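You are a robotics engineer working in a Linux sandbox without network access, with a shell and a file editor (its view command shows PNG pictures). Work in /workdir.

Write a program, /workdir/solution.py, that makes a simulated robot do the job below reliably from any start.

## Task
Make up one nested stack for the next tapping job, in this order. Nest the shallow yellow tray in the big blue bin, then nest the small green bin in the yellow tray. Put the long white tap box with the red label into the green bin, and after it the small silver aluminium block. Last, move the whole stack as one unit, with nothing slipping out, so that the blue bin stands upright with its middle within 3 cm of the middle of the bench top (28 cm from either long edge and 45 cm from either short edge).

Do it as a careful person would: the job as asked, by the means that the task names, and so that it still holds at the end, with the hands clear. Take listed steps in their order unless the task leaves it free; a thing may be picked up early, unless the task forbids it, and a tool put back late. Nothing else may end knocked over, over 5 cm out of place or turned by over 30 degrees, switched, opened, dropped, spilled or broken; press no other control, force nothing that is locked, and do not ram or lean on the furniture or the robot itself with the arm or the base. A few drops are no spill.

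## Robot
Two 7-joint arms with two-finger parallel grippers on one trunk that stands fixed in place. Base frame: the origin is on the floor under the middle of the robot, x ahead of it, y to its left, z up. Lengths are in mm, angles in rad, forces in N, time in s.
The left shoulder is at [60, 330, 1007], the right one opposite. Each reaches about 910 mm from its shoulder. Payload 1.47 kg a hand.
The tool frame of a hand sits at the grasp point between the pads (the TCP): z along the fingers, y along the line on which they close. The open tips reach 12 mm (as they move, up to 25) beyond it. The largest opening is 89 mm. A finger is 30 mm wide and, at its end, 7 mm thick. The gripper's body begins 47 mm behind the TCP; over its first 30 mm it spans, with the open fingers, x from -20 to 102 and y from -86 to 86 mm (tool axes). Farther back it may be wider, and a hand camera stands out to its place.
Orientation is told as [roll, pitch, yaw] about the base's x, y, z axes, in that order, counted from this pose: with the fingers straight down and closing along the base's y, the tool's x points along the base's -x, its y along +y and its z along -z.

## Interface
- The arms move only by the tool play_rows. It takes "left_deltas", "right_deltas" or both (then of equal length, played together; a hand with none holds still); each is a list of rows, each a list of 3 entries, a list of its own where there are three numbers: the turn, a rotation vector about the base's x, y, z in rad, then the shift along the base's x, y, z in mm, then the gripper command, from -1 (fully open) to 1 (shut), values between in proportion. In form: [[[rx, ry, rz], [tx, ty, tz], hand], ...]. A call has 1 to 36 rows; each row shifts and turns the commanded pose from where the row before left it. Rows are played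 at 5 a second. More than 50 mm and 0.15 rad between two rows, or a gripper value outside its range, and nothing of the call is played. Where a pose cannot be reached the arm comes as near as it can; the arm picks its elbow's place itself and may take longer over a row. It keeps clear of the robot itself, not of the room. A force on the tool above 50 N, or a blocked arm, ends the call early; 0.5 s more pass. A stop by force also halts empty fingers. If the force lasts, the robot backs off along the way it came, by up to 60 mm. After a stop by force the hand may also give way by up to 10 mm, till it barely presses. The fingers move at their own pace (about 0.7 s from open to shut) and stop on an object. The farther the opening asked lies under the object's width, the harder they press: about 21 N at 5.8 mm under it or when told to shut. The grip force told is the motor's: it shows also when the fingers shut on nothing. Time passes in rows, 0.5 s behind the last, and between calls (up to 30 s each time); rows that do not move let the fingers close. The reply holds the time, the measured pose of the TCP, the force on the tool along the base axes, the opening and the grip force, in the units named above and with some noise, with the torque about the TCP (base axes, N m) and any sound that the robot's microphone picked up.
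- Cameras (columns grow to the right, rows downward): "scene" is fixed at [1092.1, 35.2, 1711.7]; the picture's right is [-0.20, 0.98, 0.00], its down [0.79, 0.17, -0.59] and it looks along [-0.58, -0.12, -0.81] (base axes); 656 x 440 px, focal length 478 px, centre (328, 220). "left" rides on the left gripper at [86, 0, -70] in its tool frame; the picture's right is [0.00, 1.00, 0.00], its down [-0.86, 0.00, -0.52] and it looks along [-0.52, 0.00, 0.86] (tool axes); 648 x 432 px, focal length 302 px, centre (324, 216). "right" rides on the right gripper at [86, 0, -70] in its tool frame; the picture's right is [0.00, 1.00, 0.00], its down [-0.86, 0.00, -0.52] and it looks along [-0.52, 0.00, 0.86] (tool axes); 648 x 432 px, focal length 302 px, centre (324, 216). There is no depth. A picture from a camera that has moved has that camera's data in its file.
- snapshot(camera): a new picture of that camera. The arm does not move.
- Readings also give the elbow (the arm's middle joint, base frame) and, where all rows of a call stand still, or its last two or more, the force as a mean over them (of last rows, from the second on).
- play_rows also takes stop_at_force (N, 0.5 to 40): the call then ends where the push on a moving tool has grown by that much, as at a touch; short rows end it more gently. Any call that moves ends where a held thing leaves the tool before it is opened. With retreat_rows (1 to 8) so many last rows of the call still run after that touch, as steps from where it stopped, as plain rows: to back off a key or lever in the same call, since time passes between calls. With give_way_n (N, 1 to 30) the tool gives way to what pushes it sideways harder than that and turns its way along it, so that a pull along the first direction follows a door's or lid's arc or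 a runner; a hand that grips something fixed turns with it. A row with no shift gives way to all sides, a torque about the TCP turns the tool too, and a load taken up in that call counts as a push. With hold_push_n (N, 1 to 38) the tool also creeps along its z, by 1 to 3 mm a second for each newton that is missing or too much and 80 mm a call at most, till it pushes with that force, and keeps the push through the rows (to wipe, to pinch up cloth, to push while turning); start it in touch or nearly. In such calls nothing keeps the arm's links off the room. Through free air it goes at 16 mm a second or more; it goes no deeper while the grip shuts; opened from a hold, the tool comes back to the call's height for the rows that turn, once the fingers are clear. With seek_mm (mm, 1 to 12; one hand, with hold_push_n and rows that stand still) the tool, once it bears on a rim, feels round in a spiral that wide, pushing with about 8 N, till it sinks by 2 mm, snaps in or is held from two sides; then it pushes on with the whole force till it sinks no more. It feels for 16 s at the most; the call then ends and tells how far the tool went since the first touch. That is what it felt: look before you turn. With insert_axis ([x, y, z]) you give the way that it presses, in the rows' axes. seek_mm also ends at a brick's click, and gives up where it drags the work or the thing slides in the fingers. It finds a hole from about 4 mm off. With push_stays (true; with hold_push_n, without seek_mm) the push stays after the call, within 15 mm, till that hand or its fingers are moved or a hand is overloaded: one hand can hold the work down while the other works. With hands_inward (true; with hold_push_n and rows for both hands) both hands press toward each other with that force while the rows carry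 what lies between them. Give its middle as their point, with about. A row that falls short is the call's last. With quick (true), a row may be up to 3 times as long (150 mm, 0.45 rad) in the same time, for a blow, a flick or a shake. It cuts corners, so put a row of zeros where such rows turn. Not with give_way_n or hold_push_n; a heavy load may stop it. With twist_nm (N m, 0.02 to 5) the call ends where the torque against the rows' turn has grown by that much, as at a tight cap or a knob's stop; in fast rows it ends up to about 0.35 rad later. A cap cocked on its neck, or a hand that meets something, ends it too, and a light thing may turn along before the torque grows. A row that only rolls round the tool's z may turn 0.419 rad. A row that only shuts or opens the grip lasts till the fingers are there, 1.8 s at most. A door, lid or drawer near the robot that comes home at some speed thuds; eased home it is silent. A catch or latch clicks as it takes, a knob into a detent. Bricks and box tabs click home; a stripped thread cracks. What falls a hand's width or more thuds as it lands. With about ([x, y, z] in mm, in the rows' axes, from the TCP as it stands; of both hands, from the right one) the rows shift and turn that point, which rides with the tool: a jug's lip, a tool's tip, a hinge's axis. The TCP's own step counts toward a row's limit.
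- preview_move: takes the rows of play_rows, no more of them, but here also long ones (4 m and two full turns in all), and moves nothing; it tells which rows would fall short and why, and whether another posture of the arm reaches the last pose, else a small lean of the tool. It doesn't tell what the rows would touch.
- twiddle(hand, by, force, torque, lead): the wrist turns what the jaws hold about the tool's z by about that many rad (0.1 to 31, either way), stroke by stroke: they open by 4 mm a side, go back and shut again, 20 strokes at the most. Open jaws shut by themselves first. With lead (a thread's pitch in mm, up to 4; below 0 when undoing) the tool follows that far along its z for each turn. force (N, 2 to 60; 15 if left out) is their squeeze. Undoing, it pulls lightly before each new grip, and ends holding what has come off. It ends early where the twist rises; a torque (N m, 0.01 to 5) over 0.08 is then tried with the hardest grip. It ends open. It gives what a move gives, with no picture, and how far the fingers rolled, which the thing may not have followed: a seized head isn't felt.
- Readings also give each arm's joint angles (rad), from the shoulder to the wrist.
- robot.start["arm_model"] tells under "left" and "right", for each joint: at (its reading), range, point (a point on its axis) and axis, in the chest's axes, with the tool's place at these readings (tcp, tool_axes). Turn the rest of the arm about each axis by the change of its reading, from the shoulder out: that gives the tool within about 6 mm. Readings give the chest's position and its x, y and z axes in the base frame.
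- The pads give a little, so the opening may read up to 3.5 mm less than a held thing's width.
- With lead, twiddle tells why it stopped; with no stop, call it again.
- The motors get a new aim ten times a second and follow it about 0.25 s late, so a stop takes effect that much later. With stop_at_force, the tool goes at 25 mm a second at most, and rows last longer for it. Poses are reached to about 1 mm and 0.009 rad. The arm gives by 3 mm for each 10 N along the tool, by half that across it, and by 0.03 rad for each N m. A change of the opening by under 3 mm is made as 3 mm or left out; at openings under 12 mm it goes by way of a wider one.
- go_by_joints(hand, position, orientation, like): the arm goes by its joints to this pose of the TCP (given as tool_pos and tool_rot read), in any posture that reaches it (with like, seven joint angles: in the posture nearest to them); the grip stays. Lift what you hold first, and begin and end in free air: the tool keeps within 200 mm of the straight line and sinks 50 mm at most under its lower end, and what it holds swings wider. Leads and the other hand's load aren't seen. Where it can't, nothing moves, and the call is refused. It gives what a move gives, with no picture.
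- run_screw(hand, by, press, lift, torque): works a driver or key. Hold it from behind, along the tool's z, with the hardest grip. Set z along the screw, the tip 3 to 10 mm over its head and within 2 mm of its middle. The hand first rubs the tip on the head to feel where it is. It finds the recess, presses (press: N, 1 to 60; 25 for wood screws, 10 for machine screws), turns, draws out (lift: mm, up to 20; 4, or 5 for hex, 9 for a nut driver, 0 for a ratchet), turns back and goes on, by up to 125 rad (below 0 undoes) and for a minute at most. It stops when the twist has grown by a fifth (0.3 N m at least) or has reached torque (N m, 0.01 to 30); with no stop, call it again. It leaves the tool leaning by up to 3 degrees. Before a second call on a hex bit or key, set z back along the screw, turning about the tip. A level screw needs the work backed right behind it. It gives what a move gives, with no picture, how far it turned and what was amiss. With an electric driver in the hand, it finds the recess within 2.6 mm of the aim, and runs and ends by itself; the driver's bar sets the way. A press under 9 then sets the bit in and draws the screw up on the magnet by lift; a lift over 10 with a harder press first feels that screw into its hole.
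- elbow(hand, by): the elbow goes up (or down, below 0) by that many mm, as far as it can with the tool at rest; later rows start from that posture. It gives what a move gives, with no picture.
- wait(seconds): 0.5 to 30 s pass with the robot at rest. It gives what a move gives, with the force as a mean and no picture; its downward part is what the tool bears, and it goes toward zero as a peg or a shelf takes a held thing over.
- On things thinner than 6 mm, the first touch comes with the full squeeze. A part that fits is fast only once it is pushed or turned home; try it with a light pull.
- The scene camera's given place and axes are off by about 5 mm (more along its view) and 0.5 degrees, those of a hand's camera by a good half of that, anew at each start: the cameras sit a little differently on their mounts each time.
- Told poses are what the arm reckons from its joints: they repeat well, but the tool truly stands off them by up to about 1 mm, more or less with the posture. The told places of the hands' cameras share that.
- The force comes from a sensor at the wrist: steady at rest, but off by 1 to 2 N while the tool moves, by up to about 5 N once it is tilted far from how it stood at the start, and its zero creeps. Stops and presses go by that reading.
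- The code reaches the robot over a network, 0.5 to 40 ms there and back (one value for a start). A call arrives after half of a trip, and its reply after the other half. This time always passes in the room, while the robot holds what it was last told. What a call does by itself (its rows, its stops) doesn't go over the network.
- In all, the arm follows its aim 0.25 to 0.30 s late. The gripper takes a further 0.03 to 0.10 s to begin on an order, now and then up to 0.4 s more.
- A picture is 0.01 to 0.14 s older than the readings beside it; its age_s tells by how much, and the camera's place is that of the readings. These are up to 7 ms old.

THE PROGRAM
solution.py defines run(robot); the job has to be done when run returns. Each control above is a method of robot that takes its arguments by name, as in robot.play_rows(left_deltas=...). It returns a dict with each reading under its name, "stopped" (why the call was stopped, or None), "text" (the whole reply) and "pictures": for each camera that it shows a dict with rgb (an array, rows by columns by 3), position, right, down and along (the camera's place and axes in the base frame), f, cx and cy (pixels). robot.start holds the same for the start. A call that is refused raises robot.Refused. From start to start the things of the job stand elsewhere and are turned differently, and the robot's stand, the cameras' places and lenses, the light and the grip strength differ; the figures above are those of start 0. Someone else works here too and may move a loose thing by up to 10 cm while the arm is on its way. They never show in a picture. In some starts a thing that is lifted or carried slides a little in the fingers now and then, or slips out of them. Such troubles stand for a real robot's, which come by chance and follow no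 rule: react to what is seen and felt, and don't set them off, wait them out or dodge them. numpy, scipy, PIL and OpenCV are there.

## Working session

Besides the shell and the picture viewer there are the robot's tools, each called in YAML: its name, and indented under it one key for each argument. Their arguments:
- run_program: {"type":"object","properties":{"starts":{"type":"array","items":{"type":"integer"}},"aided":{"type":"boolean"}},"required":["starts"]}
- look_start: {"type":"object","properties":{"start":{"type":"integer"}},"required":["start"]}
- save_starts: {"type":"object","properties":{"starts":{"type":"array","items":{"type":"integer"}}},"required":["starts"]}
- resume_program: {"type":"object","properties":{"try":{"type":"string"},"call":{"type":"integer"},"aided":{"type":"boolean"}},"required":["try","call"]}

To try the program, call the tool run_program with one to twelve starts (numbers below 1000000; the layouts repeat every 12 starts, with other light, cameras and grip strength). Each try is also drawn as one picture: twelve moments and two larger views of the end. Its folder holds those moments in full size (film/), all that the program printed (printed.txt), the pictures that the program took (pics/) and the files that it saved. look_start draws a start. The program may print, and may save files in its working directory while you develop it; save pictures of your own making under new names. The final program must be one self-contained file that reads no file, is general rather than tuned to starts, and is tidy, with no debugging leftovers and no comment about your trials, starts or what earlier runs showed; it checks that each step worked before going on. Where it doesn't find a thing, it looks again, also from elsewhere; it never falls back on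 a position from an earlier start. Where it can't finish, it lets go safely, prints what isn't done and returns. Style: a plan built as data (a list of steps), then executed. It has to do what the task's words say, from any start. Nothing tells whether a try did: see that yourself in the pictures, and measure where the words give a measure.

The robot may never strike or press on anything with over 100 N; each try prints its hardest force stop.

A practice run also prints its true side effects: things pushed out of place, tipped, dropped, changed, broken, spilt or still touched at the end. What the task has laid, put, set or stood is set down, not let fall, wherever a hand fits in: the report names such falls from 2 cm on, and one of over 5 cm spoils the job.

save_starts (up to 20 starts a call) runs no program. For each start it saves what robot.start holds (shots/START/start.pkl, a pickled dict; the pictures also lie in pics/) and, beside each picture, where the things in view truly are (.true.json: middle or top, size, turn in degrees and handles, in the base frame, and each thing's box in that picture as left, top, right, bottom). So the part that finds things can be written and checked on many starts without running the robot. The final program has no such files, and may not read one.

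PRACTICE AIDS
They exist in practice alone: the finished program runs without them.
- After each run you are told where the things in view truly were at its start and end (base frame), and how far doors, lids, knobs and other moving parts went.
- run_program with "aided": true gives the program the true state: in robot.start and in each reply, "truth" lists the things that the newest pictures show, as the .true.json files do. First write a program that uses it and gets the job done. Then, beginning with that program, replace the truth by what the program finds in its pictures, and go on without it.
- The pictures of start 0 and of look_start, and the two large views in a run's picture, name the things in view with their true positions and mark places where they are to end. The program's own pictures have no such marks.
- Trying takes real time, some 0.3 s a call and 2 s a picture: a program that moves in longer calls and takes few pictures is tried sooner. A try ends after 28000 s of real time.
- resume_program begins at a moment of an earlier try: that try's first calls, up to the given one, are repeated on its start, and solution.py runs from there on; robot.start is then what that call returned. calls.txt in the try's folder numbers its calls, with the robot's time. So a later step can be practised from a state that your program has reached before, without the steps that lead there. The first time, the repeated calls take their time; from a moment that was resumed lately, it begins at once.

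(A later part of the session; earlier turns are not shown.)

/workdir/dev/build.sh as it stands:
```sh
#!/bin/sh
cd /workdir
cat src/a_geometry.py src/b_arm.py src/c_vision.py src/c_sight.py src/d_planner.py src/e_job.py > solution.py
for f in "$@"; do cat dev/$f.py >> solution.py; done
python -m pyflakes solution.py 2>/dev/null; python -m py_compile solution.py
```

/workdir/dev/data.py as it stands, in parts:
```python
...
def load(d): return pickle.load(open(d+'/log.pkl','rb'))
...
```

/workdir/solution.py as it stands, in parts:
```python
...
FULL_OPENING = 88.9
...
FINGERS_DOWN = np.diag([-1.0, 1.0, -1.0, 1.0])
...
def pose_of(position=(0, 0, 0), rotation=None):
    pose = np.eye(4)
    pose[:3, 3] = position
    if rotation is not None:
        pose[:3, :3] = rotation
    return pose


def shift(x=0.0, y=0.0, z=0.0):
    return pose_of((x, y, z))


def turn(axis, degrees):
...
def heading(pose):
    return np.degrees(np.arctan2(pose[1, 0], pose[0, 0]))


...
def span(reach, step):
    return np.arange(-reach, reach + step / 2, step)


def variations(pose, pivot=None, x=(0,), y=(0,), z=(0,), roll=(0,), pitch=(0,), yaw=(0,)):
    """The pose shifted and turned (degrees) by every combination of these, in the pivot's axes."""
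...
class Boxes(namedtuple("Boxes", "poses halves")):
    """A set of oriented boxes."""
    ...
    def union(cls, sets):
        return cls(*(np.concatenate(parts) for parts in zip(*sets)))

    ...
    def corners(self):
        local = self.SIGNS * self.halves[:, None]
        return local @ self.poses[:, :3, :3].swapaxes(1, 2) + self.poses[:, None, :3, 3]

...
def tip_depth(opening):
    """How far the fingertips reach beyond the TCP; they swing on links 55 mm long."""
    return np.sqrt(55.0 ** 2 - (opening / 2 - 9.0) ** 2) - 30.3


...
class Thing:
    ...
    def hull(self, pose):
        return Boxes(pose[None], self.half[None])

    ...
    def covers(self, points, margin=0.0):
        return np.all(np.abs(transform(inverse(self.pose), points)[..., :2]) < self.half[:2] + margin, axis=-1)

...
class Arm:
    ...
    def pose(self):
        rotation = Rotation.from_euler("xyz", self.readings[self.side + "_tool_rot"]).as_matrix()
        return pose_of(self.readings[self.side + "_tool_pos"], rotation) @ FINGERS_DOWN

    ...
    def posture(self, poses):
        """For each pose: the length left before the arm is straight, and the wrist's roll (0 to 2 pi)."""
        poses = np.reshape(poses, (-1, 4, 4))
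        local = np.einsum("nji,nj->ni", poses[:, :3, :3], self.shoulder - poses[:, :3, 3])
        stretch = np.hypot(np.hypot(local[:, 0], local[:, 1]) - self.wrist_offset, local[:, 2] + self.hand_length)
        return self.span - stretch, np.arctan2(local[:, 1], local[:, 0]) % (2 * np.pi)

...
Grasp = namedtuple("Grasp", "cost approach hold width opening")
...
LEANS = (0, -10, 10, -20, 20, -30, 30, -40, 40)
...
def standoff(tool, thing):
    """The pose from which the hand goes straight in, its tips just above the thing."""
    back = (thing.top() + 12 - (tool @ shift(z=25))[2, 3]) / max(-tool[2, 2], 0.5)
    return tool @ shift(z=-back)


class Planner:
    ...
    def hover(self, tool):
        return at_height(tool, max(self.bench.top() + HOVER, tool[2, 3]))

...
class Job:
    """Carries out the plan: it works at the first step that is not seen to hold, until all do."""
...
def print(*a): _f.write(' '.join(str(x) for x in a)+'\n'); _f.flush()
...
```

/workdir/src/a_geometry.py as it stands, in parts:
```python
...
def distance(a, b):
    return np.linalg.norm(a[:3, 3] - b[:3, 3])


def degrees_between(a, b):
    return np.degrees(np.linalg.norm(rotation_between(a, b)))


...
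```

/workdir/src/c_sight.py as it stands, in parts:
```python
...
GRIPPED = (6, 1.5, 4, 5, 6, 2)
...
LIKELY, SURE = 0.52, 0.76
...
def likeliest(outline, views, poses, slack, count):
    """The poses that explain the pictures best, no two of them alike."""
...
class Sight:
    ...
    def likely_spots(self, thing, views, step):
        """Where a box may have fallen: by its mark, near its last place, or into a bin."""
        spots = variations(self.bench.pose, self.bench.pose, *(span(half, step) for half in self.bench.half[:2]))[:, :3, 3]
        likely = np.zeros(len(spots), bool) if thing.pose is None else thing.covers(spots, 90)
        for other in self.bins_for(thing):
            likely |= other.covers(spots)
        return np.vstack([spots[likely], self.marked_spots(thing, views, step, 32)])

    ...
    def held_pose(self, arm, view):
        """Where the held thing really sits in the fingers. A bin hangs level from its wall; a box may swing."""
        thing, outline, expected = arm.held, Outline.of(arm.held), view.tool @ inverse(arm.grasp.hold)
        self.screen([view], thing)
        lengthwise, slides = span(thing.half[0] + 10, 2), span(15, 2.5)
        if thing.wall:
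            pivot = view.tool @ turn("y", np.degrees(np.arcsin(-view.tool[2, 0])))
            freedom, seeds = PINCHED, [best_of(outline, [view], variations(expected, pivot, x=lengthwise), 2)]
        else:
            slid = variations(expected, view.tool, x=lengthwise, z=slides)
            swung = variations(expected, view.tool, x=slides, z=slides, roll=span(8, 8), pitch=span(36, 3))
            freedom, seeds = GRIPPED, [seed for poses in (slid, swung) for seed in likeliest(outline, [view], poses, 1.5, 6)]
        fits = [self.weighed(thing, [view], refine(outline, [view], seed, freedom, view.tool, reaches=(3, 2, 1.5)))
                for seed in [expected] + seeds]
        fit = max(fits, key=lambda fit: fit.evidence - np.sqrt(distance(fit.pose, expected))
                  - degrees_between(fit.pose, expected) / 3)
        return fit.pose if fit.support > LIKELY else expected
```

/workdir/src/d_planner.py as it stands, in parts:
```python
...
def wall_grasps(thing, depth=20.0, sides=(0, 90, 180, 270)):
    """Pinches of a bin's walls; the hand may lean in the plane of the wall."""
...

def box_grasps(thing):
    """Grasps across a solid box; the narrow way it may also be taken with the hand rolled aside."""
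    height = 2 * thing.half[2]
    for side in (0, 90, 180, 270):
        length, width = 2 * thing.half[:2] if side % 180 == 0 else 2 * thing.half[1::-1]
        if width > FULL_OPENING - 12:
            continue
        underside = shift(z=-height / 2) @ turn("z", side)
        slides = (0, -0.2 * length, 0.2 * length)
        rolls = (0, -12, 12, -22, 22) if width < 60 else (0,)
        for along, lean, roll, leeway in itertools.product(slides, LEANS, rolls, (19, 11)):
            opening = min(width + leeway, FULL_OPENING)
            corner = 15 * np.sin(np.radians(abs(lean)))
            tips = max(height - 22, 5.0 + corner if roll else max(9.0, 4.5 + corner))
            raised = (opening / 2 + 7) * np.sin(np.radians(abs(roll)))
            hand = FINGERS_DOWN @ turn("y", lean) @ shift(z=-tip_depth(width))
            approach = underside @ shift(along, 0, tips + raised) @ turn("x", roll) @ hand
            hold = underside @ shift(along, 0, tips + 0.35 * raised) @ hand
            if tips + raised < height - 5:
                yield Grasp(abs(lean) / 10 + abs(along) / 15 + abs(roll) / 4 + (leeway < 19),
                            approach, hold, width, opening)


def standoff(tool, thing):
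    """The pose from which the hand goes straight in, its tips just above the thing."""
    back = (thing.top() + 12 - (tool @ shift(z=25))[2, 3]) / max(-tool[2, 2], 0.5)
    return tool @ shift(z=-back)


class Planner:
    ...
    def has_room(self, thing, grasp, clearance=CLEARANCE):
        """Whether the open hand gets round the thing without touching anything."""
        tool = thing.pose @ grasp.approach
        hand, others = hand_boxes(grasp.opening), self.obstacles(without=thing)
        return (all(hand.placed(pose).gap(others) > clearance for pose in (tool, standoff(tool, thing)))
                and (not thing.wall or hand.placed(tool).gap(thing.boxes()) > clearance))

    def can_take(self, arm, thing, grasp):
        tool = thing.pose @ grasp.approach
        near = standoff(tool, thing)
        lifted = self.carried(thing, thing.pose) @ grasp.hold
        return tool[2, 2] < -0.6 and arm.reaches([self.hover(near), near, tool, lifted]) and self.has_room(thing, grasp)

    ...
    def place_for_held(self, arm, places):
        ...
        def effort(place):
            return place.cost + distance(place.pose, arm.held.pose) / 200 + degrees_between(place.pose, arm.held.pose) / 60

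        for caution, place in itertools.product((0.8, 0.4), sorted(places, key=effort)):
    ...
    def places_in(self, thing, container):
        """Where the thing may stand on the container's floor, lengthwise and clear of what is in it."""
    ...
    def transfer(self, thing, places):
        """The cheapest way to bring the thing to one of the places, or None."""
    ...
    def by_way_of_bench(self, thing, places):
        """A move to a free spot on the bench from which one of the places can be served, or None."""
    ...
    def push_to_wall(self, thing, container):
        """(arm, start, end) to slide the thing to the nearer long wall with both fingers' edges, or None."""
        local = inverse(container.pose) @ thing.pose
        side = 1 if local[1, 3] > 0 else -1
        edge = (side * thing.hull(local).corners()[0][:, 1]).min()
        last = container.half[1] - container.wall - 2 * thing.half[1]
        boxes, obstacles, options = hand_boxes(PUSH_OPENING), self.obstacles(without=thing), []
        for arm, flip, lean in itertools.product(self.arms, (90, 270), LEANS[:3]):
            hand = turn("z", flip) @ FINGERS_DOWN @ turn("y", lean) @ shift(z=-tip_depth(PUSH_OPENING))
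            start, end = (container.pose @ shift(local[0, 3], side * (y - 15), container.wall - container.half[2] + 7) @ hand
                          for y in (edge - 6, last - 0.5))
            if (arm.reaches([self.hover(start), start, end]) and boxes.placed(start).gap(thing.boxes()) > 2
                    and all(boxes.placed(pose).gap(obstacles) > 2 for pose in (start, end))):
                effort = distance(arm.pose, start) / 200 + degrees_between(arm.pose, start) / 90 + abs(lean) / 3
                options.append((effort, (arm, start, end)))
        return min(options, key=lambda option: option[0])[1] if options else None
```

```bash
cd /workdir; python - <<'E'
def sub(p,a,b):
    s=open(p).read(); assert s.count(a)==1,(p,a,s.count(a)); open(p,'w').write(s.replace(a,b))
sub('src/d_planner.py',"rolls = (0, -12, 12, -22, 22) if width < 60 else (0,)","rolls = (0, -12, 12, -17, 17) if width < 60 else (0,)")
sub('src/d_planner.py',"            if tips + raised < height - 5:\n","            upper_pad = tips - corner + raised + width / 2 * np.sin(np.radians(abs(roll)))\n            if upper_pad < height - 4 and tips + raised < height - 5:\n")
E
dev/build.sh
cat > dev/mc.py <<'E'
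import sys,json,pickle,time; sys.path.insert(0,'/workdir')
from solution import *
TRUE={'blue bin':'parts bin','yellow tray':'nut tray','green bin':'pass bin','tap box':'tap box','aluminium block':'aluminium test block'}
class R: pass
def scene(i):
    r=R(); r.start=pickle.load(open(f'/workdir/shots/{i}/start.pkl','rb'))
    T={t['name']:t for t in json.load(open(f'/workdir/shots/{i}/pics/000_scene.true.json'))['things']}
    j=Job(r)
    for n,th in j.things.items(): th.pose=pose_of(T[TRUE[n]]['centre'])@turn('z',T[TRUE[n]]['yaw'])
    j.bench.pose=pose_of(np.array(T['first spare bench top']['top'])-(0,0,20))@turn('z',90)
    return j
ORDER=[('yellow tray','blue bin'),('green bin','yellow tray'),('tap box','green bin'),('aluminium block','green bin')]
def upto(i,k):
    j=scene(i)
    for n,c in ORDER[:k]:
        th,c=j.things[n],j.things[c]
        th.pose=c.pose@shift(0,37 if n=='tap box' else 0,c.wall-c.half[2]+th.half[2]); th.holder=c
    return j
def disturbed(i,k,seed):
    rng=np.random.default_rng(seed); j=upto(i,k); th=j.things[ORDER[k][0]]; P=th.pose
    others=Boxes.union([o.hull(o.pose) for o in j.things.values() if o is not th])
    for _ in range(200):
        a=rng.uniform(0,7); d=rng.uniform(50,100); Q=shift(d*np.cos(a),d*np.sin(a))@P@turn('z',rng.uniform(-15,15))
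        if th.hull(Q).gap(others)>10 and j.bench.covers(th.hull(Q).corners()[0],0).all(): th.pose=Q; break
    return j,th,j.things[ORDER[k][1]],th.hull(th.pose).gap(others)
if __name__=='__main__':
  for k in map(int,sys.argv[1].split(',')):
    res=Counter()
    for i in range(12):
        for seed in range(int(sys.argv[2])):
            j,th,c,gap=disturbed(i,k,seed+100*i); t0=time.time()
            pl=j.planner.places_in(th,c); r='direct'
            if not j.planner.transfer(th,pl):
                takes=any(j.planner.can_take(a,th,g) for g in (wall_grasps(th) if th.wall else box_grasps(th)) for a in j.arms)
                r='notake' if not takes else 'via' if j.planner.by_way_of_bench(th,pl) else 'FAIL'
                if r!='via': print(k,i,seed,r,th.pose[:2,3].round(),round(heading(th.pose)),'gap %.0f'%gap,'room',any(j.planner.has_room(th,g) for g in (wall_grasps(th) if th.wall else box_grasps(th))),'%.1fs'%(time.time()-t0),flush=True)
            res[r]+=1
    print(ORDER[k],res,flush=True)
E
cd dev; (timeout 550 python mc.py 0,1 12 > /tmp/a.txt &  timeout 550 python mc.py 2,3 12 > /tmp/b.txt; wait); cat /tmp/a.txt /tmp/b.txt
```

```text
('yellow tray', 'blue bin') Counter({'direct': 144})
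('green bin', 'yellow tray') Counter({'direct': 144})
('tap box', 'green bin') Counter({'direct': 144})
3 5 7 notake [766.  96.] -166 gap 20 room True 0.2s
3 10 0 notake [733. 205.] 53 gap 14 room True 0.3s
('aluminium block', 'green bin') Counter({'direct': 113, 'via': 29, 'notake': 2})
```

```bash
cd /workdir/dev; (timeout 550 python mc.py 2,1 60 > /tmp/a.txt &  timeout 550 python mc.py 3,0 60 > /tmp/b.txt; wait); cat /tmp/a.txt /tmp/b.txt
```

```text
('tap box', 'green bin') Counter({'direct': 720})
('green bin', 'yellow tray') Counter({'direct': 720})
3 3 30 notake [812.  15.] 13 gap 21 room True 0.2s
3 3 37 notake [816.  14.] 40 gap 22 room True 0.1s
3 3 47 notake [816.  53.] 36 gap 22 room True 0.2s
3 5 7 notake [766.  96.] -166 gap 20 room True 0.2s
3 5 13 notake [729.  66.] -168 gap 13 room True 0.3s
3 5 17 notake [764.  94.] -161 gap 17 room True 0.2s
3 5 28 notake [764.  92.] -163 gap 17 room True 0.2s
3 5 36 notake [758.  92.] -160 gap 11 room True 0.2s
3 6 15 notake [684. 164.] -124 gap 10 room True 0.3s
3 6 47 notake [689.  72.] -127 gap 14 room True 0.3s
3 10 0 notake [733. 205.] 53 gap 14 room True 0.3s
3 10 13 notake [735. 205.] 62 gap 19 room True 0.3s
3 10 27 notake [732. 188.] 61 gap 15 room True 0.2s
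3 10 41 notake [741. 181.] 49 gap 21 room True 0.2s
3 10 42 notake [737. 199.] 47 gap 17 room True 0.3s
3 10 46 notake [738. 235.] 52 gap 19 room True 0.3s
3 10 59 notake [737. 243.] 52 gap 17 room True 0.2s
('aluminium block', 'green bin') Counter({'direct': 558, 'via': 145, 'notake': 17})
('yellow tray', 'blue bin') Counter({'direct': 720})
```

```bash
cd /workdir/dev; cat > mc2.py <<'E'
from mc import *
import solution as S
cases=[(3,30),(3,37),(3,47),(5,7),(5,13),(5,17),(5,28),(5,36),(6,15),(6,47),(10,0),(10,13),(10,27),(10,41),(10,42),(10,46),(10,59)]
def grasps(thing,leans,slides_f,rolls_,extra):
    height = 2 * thing.half[2]
    for side in (0, 90, 180, 270):
        length, width = 2 * thing.half[:2] if side % 180 == 0 else 2 * thing.half[1::-1]
        if width > FULL_OPENING - 12: continue
        underside = shift(z=-height / 2) @ turn("z", side)
        for along, lean, roll, leeway,up in itertools.product(np.array(slides_f)*length, leans, rolls_ if width<60 else (0,), (19, 11),extra):
            opening = min(width + leeway, FULL_OPENING)
            corner = 15 * np.sin(np.radians(abs(lean)))
            tips = max(height - 22, 5.0 + corner if roll else max(9.0, 4.5 + corner))+up
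            raised = (opening / 2 + 7) * np.sin(np.radians(abs(roll)))
            hand = FINGERS_DOWN @ turn("y", lean) @ shift(z=-tip_depth(width))
            approach = underside @ shift(along, 0, tips + raised) @ turn("x", roll) @ hand
            hold = underside @ shift(along, 0, tips + 0.35 * raised) @ hand
            upper_pad = tips - corner + raised + width / 2 * np.sin(np.radians(abs(roll)))
            if upper_pad < height - 4 and tips + raised < height - 5:
                yield Grasp(0,approach, hold, width, opening)
V={'base':(LEANS,(0,-.2,.2),(0,-12,12),(0,)),'lean5':(range(-45,46,5),(0,-.2,.2),(0,-12,12),(0,)),'slide':(LEANS,(0,-.2,.2,-.35,.35),(0,-12,12),(0,)),'roll6':(LEANS,(0,-.2,.2),(0,-6,6,-12,12),(0,)),'up':(LEANS,(0,-.2,.2),(0,-12,12),(0,5)),
'all':(range(-45,46,5),(0,-.2,.2,-.35,.35),(0,-6,6,-12,12),(0,5))}
for i,seed in cases:
    j,th,c,gap=disturbed(i,3,seed+100*i); out=[]
    for k,v in V.items():
        n=sum(j.planner.can_take(a,th,g) for g in grasps(th,*v) for a in j.arms); out.append('%s %d'%(k,n))
    best=max((min(a.posture([j.planner.hover(standoff(th.pose@g.approach,th)),th.pose@g.approach])[0]),min(a.posture([th.pose@g.approach])[0])) for g in box_grasps(th) if j.planner.has_room(th,g) for a in j.arms)
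    print(i,seed,out,np.round(best))
E
python mc2.py
```

```text
3 30 ['base 0', 'lean5 0', 'slide 0', 'roll6 0', 'up 0', 'all 0'] [-26. -22.]
3 37 ['base 0', 'lean5 0', 'slide 0', 'roll6 0', 'up 0', 'all 0'] [-59. -50.]
3 47 ['base 0', 'lean5 0', 'slide 0', 'roll6 0', 'up 0', 'all 0'] [-58. -45.]
5 7 ['base 0', 'lean5 6', 'slide 6', 'roll6 4', 'up 4', 'all 45'] [23. 35.]
5 13 ['base 0', 'lean5 0', 'slide 0', 'roll6 0', 'up 0', 'all 2'] [-18.   5.]
5 17 ['base 0', 'lean5 0', 'slide 4', 'roll6 0', 'up 0', 'all 18'] [27. 39.]
5 28 ['base 0', 'lean5 0', 'slide 5', 'roll6 0', 'up 0', 'all 23'] [25. 37.]
5 36 ['base 0', 'lean5 0', 'slide 0', 'roll6 0', 'up 0', 'all 0'] [-5. 11.]
6 15 ['base 0', 'lean5 6', 'slide 8', 'roll6 0', 'up 2', 'all 66'] [ 5. 34.]
6 47 ['base 0', 'lean5 0', 'slide 0', 'roll6 0', 'up 0', 'all 8'] [ 9. 34.]
10 0 ['base 0', 'lean5 0', 'slide 0', 'roll6 0', 'up 0', 'all 12'] [ 9. 30.]
10 13 ['base 0', 'lean5 4', 'slide 2', 'roll6 0', 'up 0', 'all 20'] [13. 37.]
10 27 ['base 0', 'lean5 2', 'slide 2', 'roll6 0', 'up 0', 'all 14'] [ 3. 27.]
10 41 ['base 0', 'lean5 4', 'slide 4', 'roll6 0', 'up 0', 'all 22'] [21. 41.]
10 42 ['base 0', 'lean5 0', 'slide 2', 'roll6 0', 'up 0', 'all 22'] [24. 44.]
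10 46 ['base 0', 'lean5 8', 'slide 4', 'roll6 0', 'up 0', 'all 60'] [31. 51.]
10 59 ['base 0', 'lean5 4', 'slide 4', 'roll6 0', 'up 0', 'all 50'] [33. 53.]
```

```bash
cd /workdir; python - <<'E'
p='src/d_planner.py'; s=open(p).read()
old=s[s.index("def box_grasps("):s.index("def standoff(")]
new='''def box_grasps(thing):
    """Grasps across a solid box; the narrow way it may also be taken with the hand rolled aside."""
    height = 2 * thing.half[2]
    for side in (0, 90, 180, 270):
        length, width = 2 * thing.half[:2] if side % 180 == 0 else 2 * thing.half[1::-1]
        if width > FULL_OPENING - 12:
            continue
        underside = shift(z=-height / 2) @ turn("z", side)
        rolls = (0, -12, 12, -17, 17) if width < 60 else (0,)
        for along, lean, roll, leeway in itertools.product((0, -0.2, 0.2, -0.35, 0.35), LEANS, rolls, (19, 11)):
            opening, slope = min(width + leeway, FULL_OPENING), np.sin(np.radians(abs(roll)))
            corner = 15 * np.sin(np.radians(abs(lean)))
            tips = max(height - 22, 5.0 + corner if roll else max(9.0, 4.5 + corner))
            raised = (opening / 2 + 7) * slope
            if tips + raised + max(1, width / 2 * slope - corner) > height - 4:
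                continue    # a finger would pass over the box
            hand = FINGERS_DOWN @ turn("y", lean) @ shift(z=-tip_depth(width))
            approach = underside @ shift(along * length, 0, tips + raised) @ turn("x", roll) @ hand
            hold = underside @ shift(along * length, 0, tips + 0.35 * raised) @ hand
            cost = abs(lean) / 10 + 30 * along ** 2 + abs(roll) / 4 + (leeway < 19)
            yield Grasp(cost, approach, hold, width, opening)


'''
open(p,'w').write(s.replace(old,new))
E
dev/build.sh; cd dev; (timeout 550 python mc.py 3 25 > /tmp/a.txt &  timeout 550 python mc.py 2 25 > /tmp/b.txt; wait); cat /tmp/a.txt /tmp/b.txt
python - <<'E'
import sys; sys.path.insert(0,'/workdir/dev')
from mc import *
for y in (0,6,10,14,20,31):
    j=upto(4,2); th=j.things['tap box']; th.pose=pose_of((392,y,787))@turn('z',-3); t0=time.time()
    tr=j.planner.transfer(th,j.planner.places_in(th,j.things['green bin']))
    print(y,tr and tr.grasp.cost,time.time()-t0)
E
```

```text
3 5 13 notake [729.  66.] -168 gap 13 room True 0.4s
3 10 0 notake [733. 205.] 53 gap 14 room True 0.4s
('aluminium block', 'green bin') Counter({'direct': 242, 'via': 56, 'notake': 2})
('tap box', 'green bin') Counter({'direct': 300})
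0 3.0 0.1596362590789795
6 3.0 0.1583540439605713
10 3.0 0.15953731536865234
14 5.25 0.21469950675964355
20 5.25 0.2155623435974121
31 None 0.41367268562316895
```

```bash
cd /workdir; cat > dev/force.py <<'E'

# ---- dev only: force the last-resort grasps at the first take
_bg=box_grasps; TAKEN=set(); MODE=[0]; _take=Job.take; _init=Job.__init__
def init(self,robot):
    _init(self,robot); MODE[0]=int(robot.start['pictures']['scene']['rgb'].sum())%2; print('MODE',MODE)
Job.__init__=init
def take(self,thing,grasps):
    _take(self,thing,grasps); TAKEN.add(thing.name); print('  took',thing.name,[a.width for a in grasps])
Job.take=take
def box_grasps(thing):
    for g in _bg(thing):
        roll=degrees_between(g.approach,g.hold); off=np.abs(g.hold[:2,3]-g.hold[:2,2]*-tip_depth(g.width)).max()
        if thing.name in TAKEN: yield g
        elif thing.name=='tap box' and roll>15: yield g
        elif thing.name!='tap box' and (off>23 and g.width<60): yield g
E
dev/build.sh tail force
```

```text
(no output)
```

run_program:
  starts: [4,7,10]
  aided: true

```text
start 4: the program ran to its end; ended at 430 s after 149 calls; force stops 0; side effects: none; picture: runs/016_start4/film.png
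truly, at the start (base frame, mm): nut tray middle [720.0, -230.0, 796.0], turned -113.0 degrees; parts bin middle [408.0, 202.0, 816.0], turned 90.0 degrees; pass bin middle [469.0, -191.0, 806.0], turned -85.0 degrees; yellow nut tray top [720.0, -230.0, 780.0], turned -113.0 degrees; tap box middle [470.0, -21.0, 787.0], turned -7.0 degrees; aluminium test block middle [674.0, 9.0, 788.0], turned 49.0 degrees; first spare bench top top [590.0, -160.0, 776.0], turned 90.0 degrees; tape measure middle [380.0, -540.0, 809.0], turned 0.0 degrees
truly, at the end (base frame, mm): nut tray middle [408.0, 212.0, 799.0], turned -90.0 degrees; parts bin middle [408.0, 202.0, 816.0], turned 90.0 degrees; pass bin middle [409.0, 212.0, 812.0], turned -90.0 degrees; yellow nut tray top [408.0, 212.0, 783.0], turned -90.0 degrees; tap box middle [371.0, 212.0, 796.0], turned 90.0 degrees; aluminium test block middle [674.0, 9.0, 788.0], turned 49.0 degrees; first spare bench top top [590.0, -160.0, 776.0], turned 90.0 degrees; tape measure middle [380.0, -540.0, 809.0], turned 0.0 degrees

start 7: the program ran to its end; ended at 406 s after 141 calls; force stops 0; side effects: none; picture: runs/016_start7/film.png
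truly, at the start (base frame, mm): nut tray middle [713.0, -227.0, 796.0], turned 81.0 degrees; parts bin middle [473.0, 190.0, 816.0], turned 90.0 degrees; pass bin middle [363.0, -225.0, 806.0], turned -134.0 degrees; yellow nut tray top [713.0, -227.0, 780.0], turned 81.0 degrees; tap box middle [331.0, 129.0, 787.0], turned 67.0 degrees; aluminium test block middle [791.0, 216.0, 788.0], turned 8.0 degrees; first spare bench top top [540.0, -160.0, 776.0], turned 90.0 degrees; tape measure middle [330.0, -540.0, 809.0], turned 0.0 degrees
truly, at the end (base frame, mm): nut tray middle [473.0, 201.0, 799.0], turned 90.0 degrees; parts bin middle [473.0, 190.0, 816.0], turned 90.0 degrees; pass bin middle [474.0, 201.0, 812.0], turned -90.0 degrees; yellow nut tray top [473.0, 201.0, 783.0], turned 90.0 degrees; tap box middle [512.0, 200.0, 796.0], turned 90.0 degrees; aluminium test block middle [791.0, 216.0, 788.0], turned 8.0 degrees; first spare bench top top [540.0, -160.0, 776.0], turned 90.0 degrees; tape measure middle [330.0, -540.0, 809.0], turned 0.0 degrees
truly, parts that move: first spare bench left drawer slides from 0 (shut) to 380 (open) mm: 0 at the start, 0 to 0 on the way, 0 at the end; first spare bench right drawer slides from 0 (shut) to 380 (open) mm: 0 at the start, 0 to 0 on the way, 0 at the end

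start 10: the program ran to its end; ended at 422 s after 155 calls; force stops 0; side effects: none; picture: runs/016_start10/film.png
truly, at the start (base frame, mm): nut tray middle [766.0, -237.0, 796.0], turned -52.0 degrees; parts bin middle [582.0, 122.0, 816.0], turned 90.0 degrees; pass bin middle [478.0, -199.0, 806.0], turned 78.0 degrees; yellow nut tray top [766.0, -237.0, 780.0], turned -52.0 degrees; tap box middle [367.0, 239.0, 787.0], turned -34.0 degrees; aluminium test block middle [803.0, 244.0, 788.0], turned 54.0 degrees; first spare bench top top [590.0, -160.0, 776.0], turned 90.0 degrees
truly, at the end (base frame, mm): nut tray middle [583.0, 133.0, 799.0], turned 90.0 degrees; parts bin middle [582.0, 122.0, 816.0], turned 90.0 degrees; pass bin middle [584.0, 133.0, 812.0], turned 89.0 degrees; yellow nut tray top [583.0, 133.0, 783.0], turned 90.0 degrees; tap box middle [548.0, 136.0, 796.0], turned -91.0 degrees; aluminium test block middle [803.0, 244.0, 788.0], turned 54.0 degrees; first spare bench top top [590.0, -160.0, 776.0], turned 90.0 degrees; tape measure middle [380.0, -540.0, 809.0], turned 0.0 degrees
truly, parts that move: first spare bench left drawer slides from 0 (shut) to 380 (open) mm: 0 at the start, 0 to 0 on the way, 0 at the end; first spare bench right drawer slides from 0 (shut) to 380 (open) mm: 0 at the start, 0 to 0 on the way, 0 at the end
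```

```bash
cd /workdir; for d in runs/016_*; do echo == $d; cut -c1-150 $d/dev.txt | head -24; done
```

```text
== runs/016_start10
MODE [0]
carry yellow tray right cost 1.6 lean 0 to blue bin [10.  0.] t 21.4 pic 4
  took yellow tray [2.9]
carry green bin right cost 1.2 lean 0 to yellow tray [0. 0.] t 64.4 pic 9
  took green bin [2.9]
carry tap box left cost 5.2 lean 17 to green bin [0. 6.] t 95.9 pic 14
  took tap box [32.0]
   hold tap box [0.1 1.8 4.6] 7 pic 16
   ERR held tap box [-0.9 -3.   9.6] 0.5 tilt 16 pic 17
   hold tap box [ 3.   2.7 -3.8] 8 pic 17
While trying to put the tap box into the green bin: the tap box cannot be set down as it is held
While getting clear: the tap box cannot be set down as it is held
While getting clear: the tap box cannot be set down as it is held
  above [585. 132. 813.] () pic 18
  above [575. 135. 809.] () pic 19
   ERR  tap box [-0.8  0.1 13.5] -0.2 tilt 0 pic 19
   ERR  tap box [-0.8  0.  13.6] -0.2 tilt 0 pic 19
carry tap box left cost 0.0 lean 8 to green bin [ 0. -6.] t 138.1 pic 20
   moved tap box [575. 136. 809.] -> [576. 135. 797.] 8 tilt 0 pic 20
While trying to put the tap box into the green bin: the tap box is not where it was
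  above [576. 135. 797.] () pic 21
While trying to put the block into the green bin: no grasp brings the aluminium block into the green bin
  above [585. 133. 813.] () pic 24
  above [803. 243. 789.] () pic 25
== runs/016_start4
MODE [1]
   ERR  aluminium block [-1.8 -3.4 -0.1] -2.7 tilt 0 pic 3
carry yellow tray right cost 1.6 lean 0 to blue bin [10.  0.] t 20.9 pic 4
  took yellow tray [2.8]
carry green bin left cost 1.2 lean 0 to yellow tray [0. 0.] t 63.4 pic 9
  took green bin [2.8]
carry tap box left cost 5.2 lean 17 to green bin [ 0. -6.] t 101.3 pic 14
  took tap box [32.0]
   ERR held tap box [ 1.  -2.4  4.5] -1.0 tilt 0 pic 16
   hold tap box [0.8 1.9 0.1] 7 pic 16
   hold tap box [0.5 1.9 1.5] 7 pic 17
While trying to put the block into the green bin: no grasp brings the aluminium block into the green bin
  above [407. 212. 813.] () pic 22
  above [672.   6. 789.] () pic 23
While trying to put the block into the green bin: no grasp brings the aluminium block into the green bin
  above [408. 212. 813.] () pic 24
  above [673.   7. 789.] () pic 25
While trying to put the block into the green bin: no grasp brings the aluminium block into the green bin
  above [408. 211. 813.] () pic 26
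  above [673.   7. 789.] () pic 27
While trying to put the block into the green bin: no grasp brings the aluminium block into the green bin
  above [408. 211. 813.] () pic 28
  above [673.   7. 790.] () pic 29
While trying to put the block into the green bin: no grasp brings the aluminium block into the green bin
== runs/016_start7
MODE [0]
carry yellow tray right cost 1.6 lean 0 to blue bin [10.  0.] t 20.8 pic 4
  took yellow tray [3.0]
carry green bin left cost 1.2 lean 0 to yellow tray [0. 0.] t 62.8 pic 9
  took green bin [3.0]
carry tap box left cost 5.2 lean 17 to green bin [ 0. -6.] t 98.6 pic 14
  took tap box [31.8]
   ERR held tap box [ 1.7 -0.7  4.9] 0.4 tilt 17 pic 17
While trying to put the block into the green bin: no grasp brings the aluminium block into the green bin
  above [475. 201. 814.] () pic 21
  above [789. 217. 789.] () pic 22
While trying to put the block into the green bin: no grasp brings the aluminium block into the green bin
  above [476. 201. 813.] () pic 23
  above [792. 218. 789.] () pic 24
While trying to put the block into the green bin: no grasp brings the aluminium block into the green bin
  above [474. 202. 813.] () pic 25
  above [791. 217. 789.] () pic 26
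While trying to put the block into the green bin: no grasp brings the aluminium block into the green bin
  above [474. 201. 813.] () pic 27
  above [791. 217. 789.] () pic 28
While trying to put the block into the green bin: no grasp brings the aluminium block into the green bin
  above [474. 201. 813.] () pic 29
  above [791. 217. 789.] () pic 30
While trying to put the block into the green bin: no grasp brings the aluminium block into the green bin
```

```bash
cd /workdir; python - <<'E'
s=open('dev/force.py').read()
s=s[:s.index('def box_grasps')]+'''FIRST={}
def box_grasps(thing):
    first=FIRST.setdefault(thing.name,thing.pose)
    for g in _bg(thing):
        off=np.abs(g.hold[:2,3]+g.hold[:2,2]*tip_depth(g.width)).max()
        if thing.name in TAKEN or distance(first,thing.pose)>15: yield g
        elif thing.name=='tap box' and off>30: yield g
        elif thing.name!='tap box' and off>23 and g.width<60: yield g
'''
open('dev/force.py','w').write(s)
E
dev/build.sh tail force
```

```text
(no output)
```

run_program:
  starts: [4,10]
  aided: true

```text
start 4: the program ran to its end; ended at 289 s after 195 calls; force stops 0; side effects: none; picture: runs/017_start4/film.png
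truly, at the start (base frame, mm): nut tray middle [720.0, -230.0, 796.0], turned -113.0 degrees; parts bin middle [408.0, 202.0, 816.0], turned 90.0 degrees; pass bin middle [469.0, -191.0, 806.0], turned -85.0 degrees; yellow nut tray top [720.0, -230.0, 780.0], turned -113.0 degrees; tap box middle [470.0, -21.0, 787.0], turned -7.0 degrees; aluminium test block middle [674.0, 9.0, 788.0], turned 49.0 degrees; first spare bench top top [590.0, -160.0, 776.0], turned 90.0 degrees; tape measure middle [380.0, -540.0, 809.0], turned 0.0 degrees
truly, at the end (base frame, mm): nut tray middle [590.0, -151.0, 799.0], turned -90.0 degrees; parts bin middle [591.0, -162.0, 816.0], turned 90.0 degrees; pass bin middle [592.0, -152.0, 812.0], turned -90.0 degrees; yellow nut tray top [590.0, -151.0, 783.0], turned -90.0 degrees; tap box middle [630.0, -151.0, 796.0], turned 90.0 degrees; aluminium test block middle [575.0, -152.0, 797.0], turned -89.0 degrees; first spare bench top top [590.0, -160.0, 776.0], turned 90.0 degrees; tape measure middle [380.0, -540.0, 809.0], turned 0.0 degrees

start 10: the program ran to its end; ended at 265 s after 185 calls; force stops 0; side effects: none; picture: runs/017_start10/film.png
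truly, at the start (base frame, mm): nut tray middle [766.0, -237.0, 796.0], turned -52.0 degrees; parts bin middle [582.0, 122.0, 816.0], turned 90.0 degrees; pass bin middle [478.0, -199.0, 806.0], turned 78.0 degrees; yellow nut tray top [766.0, -237.0, 780.0], turned -52.0 degrees; tap box middle [367.0, 239.0, 787.0], turned -34.0 degrees; aluminium test block middle [803.0, 244.0, 788.0], turned 54.0 degrees; first spare bench top top [590.0, -160.0, 776.0], turned 90.0 degrees
truly, at the end (base frame, mm): nut tray middle [593.0, -146.0, 799.0], turned 90.0 degrees; parts bin middle [592.0, -158.0, 816.0], turned 90.0 degrees; pass bin middle [592.0, -145.0, 812.0], turned 90.0 degrees; yellow nut tray top [593.0, -146.0, 783.0], turned 90.0 degrees; tap box middle [555.0, -146.0, 796.0], turned -90.0 degrees; aluminium test block middle [607.0, -145.0, 797.0], turned 90.0 degrees; first spare bench top top [590.0, -160.0, 776.0], turned 90.0 degrees; tape measure middle [380.0, -540.0, 809.0], turned 0.0 degrees
truly, parts that move: first spare bench left drawer slides from 0 (shut) to 380 (open) mm: 0 at the start, 0 to 0 on the way, 0 at the end; first spare bench right drawer slides from 0 (shut) to 380 (open) mm: 0 at the start, 0 to 0 on the way, 0 at the end
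```

```bash
cd /workdir; for d in runs/017_*; do echo == $d; cut -c1-150 $d/dev.txt | head -34; done
```

```text
== runs/017_start10
MODE [0]
carry yellow tray right cost 1.6 lean 0 to blue bin [10. -0.] t 20.1 pic 4
  took yellow tray [2.9]
carry green bin right cost 1.2 lean 0 to yellow tray [0. 0.] t 62.8 pic 9
  took green bin [2.9]
carry tap box left cost 3.7 lean 0 to green bin [0. 6.] t 95.0 pic 14
  took tap box [29.9]
carry aluminium block left cost 6.7 lean 30 to None [379. -10.] t 148.1 pic 21
  took aluminium block [49.9]
carry aluminium block left cost 0.0 lean 0 to green bin [  0. -14.] t 185.1 pic 26
  took aluminium block [69.9]
  took blue bin [2.9, 2.9]
  above [ 592. -158.  818.] () pic 37
The stack is made up and stands in the middle of the bench.
cpu 17 pics 38
== runs/017_start4
MODE [1]
carry yellow tray right cost 1.6 lean 0 to blue bin [10.  0.] t 21.1 pic 4
   ERR  yellow tray [10.1 -5.5 -0.4] 0.4 tilt 0 pic 5
   moved yellow tray [ 721. -231.  795.] -> [ 673. -284.  796.] 0 tilt 0 pic 5
While trying to nest the yellow tray in the blue bin: the yellow tray is not where it was
  above [ 673. -284.  796.] () pic 6
   moved yellow tray [ 673. -284.  796.] -> [ 664. -280.  797.] 0 tilt 0 pic 6
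carry yellow tray right cost 1.6 lean 0 to blue bin [10.  0.] t 41.1 pic 7
  took yellow tray [2.8]
carry green bin left cost 1.2 lean 0 to yellow tray [0. 0.] t 71.5 pic 12
  took green bin [2.8]
carry tap box left cost 3.7 lean 0 to green bin [ 0. -6.] t 109.2 pic 17
  took tap box [30.0]
carry aluminium block right cost 3.7 lean 0 to None [483. -65.] t 155.3 pic 24
  took aluminium block [50.0]
carry aluminium block right cost 0.0 lean 0 to green bin [ 0. 16.] t 195.6 pic 29
  took aluminium block [70.0]
  took blue bin [3.2, 2.8]
  above [ 590. -162.  816.] () pic 40
The stack is made up and stands in the middle of the bench.
cpu 19 pics 41
```

```bash
cd /workdir; dev/build.sh; awk 'length>120{print FILENAME": "FNR": "length}' src/*; python - <<'E'
import re,ast
s=open('solution.py').read()
names=set()
for n in ast.walk(ast.parse(s)):
    if isinstance(n,(ast.FunctionDef,ast.ClassDef)): names.add(n.name)
for n in ast.parse(s).body:
    if isinstance(n,ast.Assign):
        for t in ast.walk(n.targets[0]):
            if isinstance(t,ast.Name): names.add(t.id)
print([n for n in names if len(re.findall(r'\b'+n+r'\b',s))<2])
print(re.findall(r'.*(?:open\(|truth|start \d|trial|debug).*',s))
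print(len(s.splitlines()))
E
grep -n -B3 -A1 '^# -------' solution.py | cat -A | cut -c1-100; python -m pycodestyle --max-line-length=120 solution.py 2>&1 | head; python -m pyflakes solution.py 2>&1 | head -3
```

```text
src/c_sight.py: 102: 123
src/c_sight.py: 256: 125
src/d_planner.py: 94: 123
src/d_planner.py: 200: 125
[]
[]
1463
54-        self.doubted = doubted$
55-$
56-$
57:# ---------------------------------------------------------------- geometry$
58-$
--$
262-        return self.is_inside(other) and self.tilt() < 4 and abs(self.pose[2, 3] - self.half[2] 
263-$
264-$
265:# ---------------------------------------------------------------- arms$
266-$
--$
369-    return False$
370-$
371-$
372:# ---------------------------------------------------------------- fitting outlines to pictures$
373-$
--$
631-    return Fit(pose, agree.sum(), np.maximum(agree, outline.trust[shown]).sum(), spread)$
632-$
633-$
634:# ---------------------------------------------------------------- finding things$
635-$
--$
893-                  - degrees_between(fit.pose, expected) / 3)$
894-        return fit.pose if fit.support > LIKELY else expected$
895-$
896:# ---------------------------------------------------------------- choosing grasps and places$
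897-$
--$
1101-        return min(options, key=lambda option: option[0])[1] if options else None$
1102-$
1103-$
1104:# ---------------------------------------------------------------- the job$
1105-$
python3.13: No module named pycodestyle
python3.13: No module named pyflakes
```

```bash
cd /workdir; python - <<'E'
def sub(p,a,b):
    s=open(p).read(); assert s.count(a)==1,(p,a,s.count(a)); open(p,'w').write(s.replace(a,b))
sub('src/c_sight.py','''        spots = variations(self.bench.pose, self.bench.pose, *(span(half, step) for half in self.bench.half[:2]))[:, :3, 3]
''','''        x, y = (span(half, step) for half in self.bench.half[:2])
        spots = variations(self.bench.pose, self.bench.pose, x, y)[:, :3, 3]
''')
sub('src/c_sight.py','''            freedom, seeds = GRIPPED, [seed for poses in (slid, swung) for seed in likeliest(outline, [view], poses, 1.5, 6)]
''','''            freedom = GRIPPED
            seeds = [seed for poses in (slid, swung) for seed in likeliest(outline, [view], poses, 1.5, 6)]
''')
sub('src/c_sight.py','''        return fit.pose if fit.support > LIKELY else expected
''','''        return fit.pose if fit.support > LIKELY else expected

''')
sub('src/d_planner.py','''            return place.cost + distance(place.pose, arm.held.pose) / 200 + degrees_between(place.pose, arm.held.pose) / 60
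''','''            now = arm.held.pose
            return place.cost + distance(place.pose, now) / 200 + degrees_between(place.pose, now) / 60
''')
sub('src/d_planner.py','''            start, end = (container.pose @ shift(local[0, 3], side * (y - 15), container.wall - container.half[2] + 7) @ hand
                          for y in (edge - 6, last - 0.5))
''','''            start, end = (floor @ shift(local[0, 3], side * (y - 15), 7) @ hand for y in (edge - 6, last - 0.5))
''')
sub('src/d_planner.py','''        boxes, obstacles, options =''','''        floor = container.pose @ shift(z=container.wall - container.half[2])
        boxes, obstacles, options =''')
E
dev/build.sh; awk 'length>120{print FILENAME": "FNR": "length}' solution.py; sed -n 890,902p solution.py; md5sum solution.py
```

```text
            freedom = GRIPPED
            seeds = [seed for poses in (slid, swung) for seed in likeliest(outline, [view], poses, 1.5, 6)]
        fits = [self.weighed(thing, [view], refine(outline, [view], seed, freedom, view.tool, reaches=(3, 2, 1.5)))
                for seed in [expected] + seeds]
        fit = max(fits, key=lambda fit: fit.evidence - np.sqrt(distance(fit.pose, expected))
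                  - degrees_between(fit.pose, expected) / 3)
        return fit.pose if fit.support > LIKELY else expected


# ---------------------------------------------------------------- choosing grasps and places

# A grasp: the tool's pose in the thing's frame before the fingers shut (approach) and after (hold).
Grasp = namedtuple("Grasp", "cost approach hold width opening")
649c9dd23326a0160f2a90a9ee12eb4d  solution.py
```

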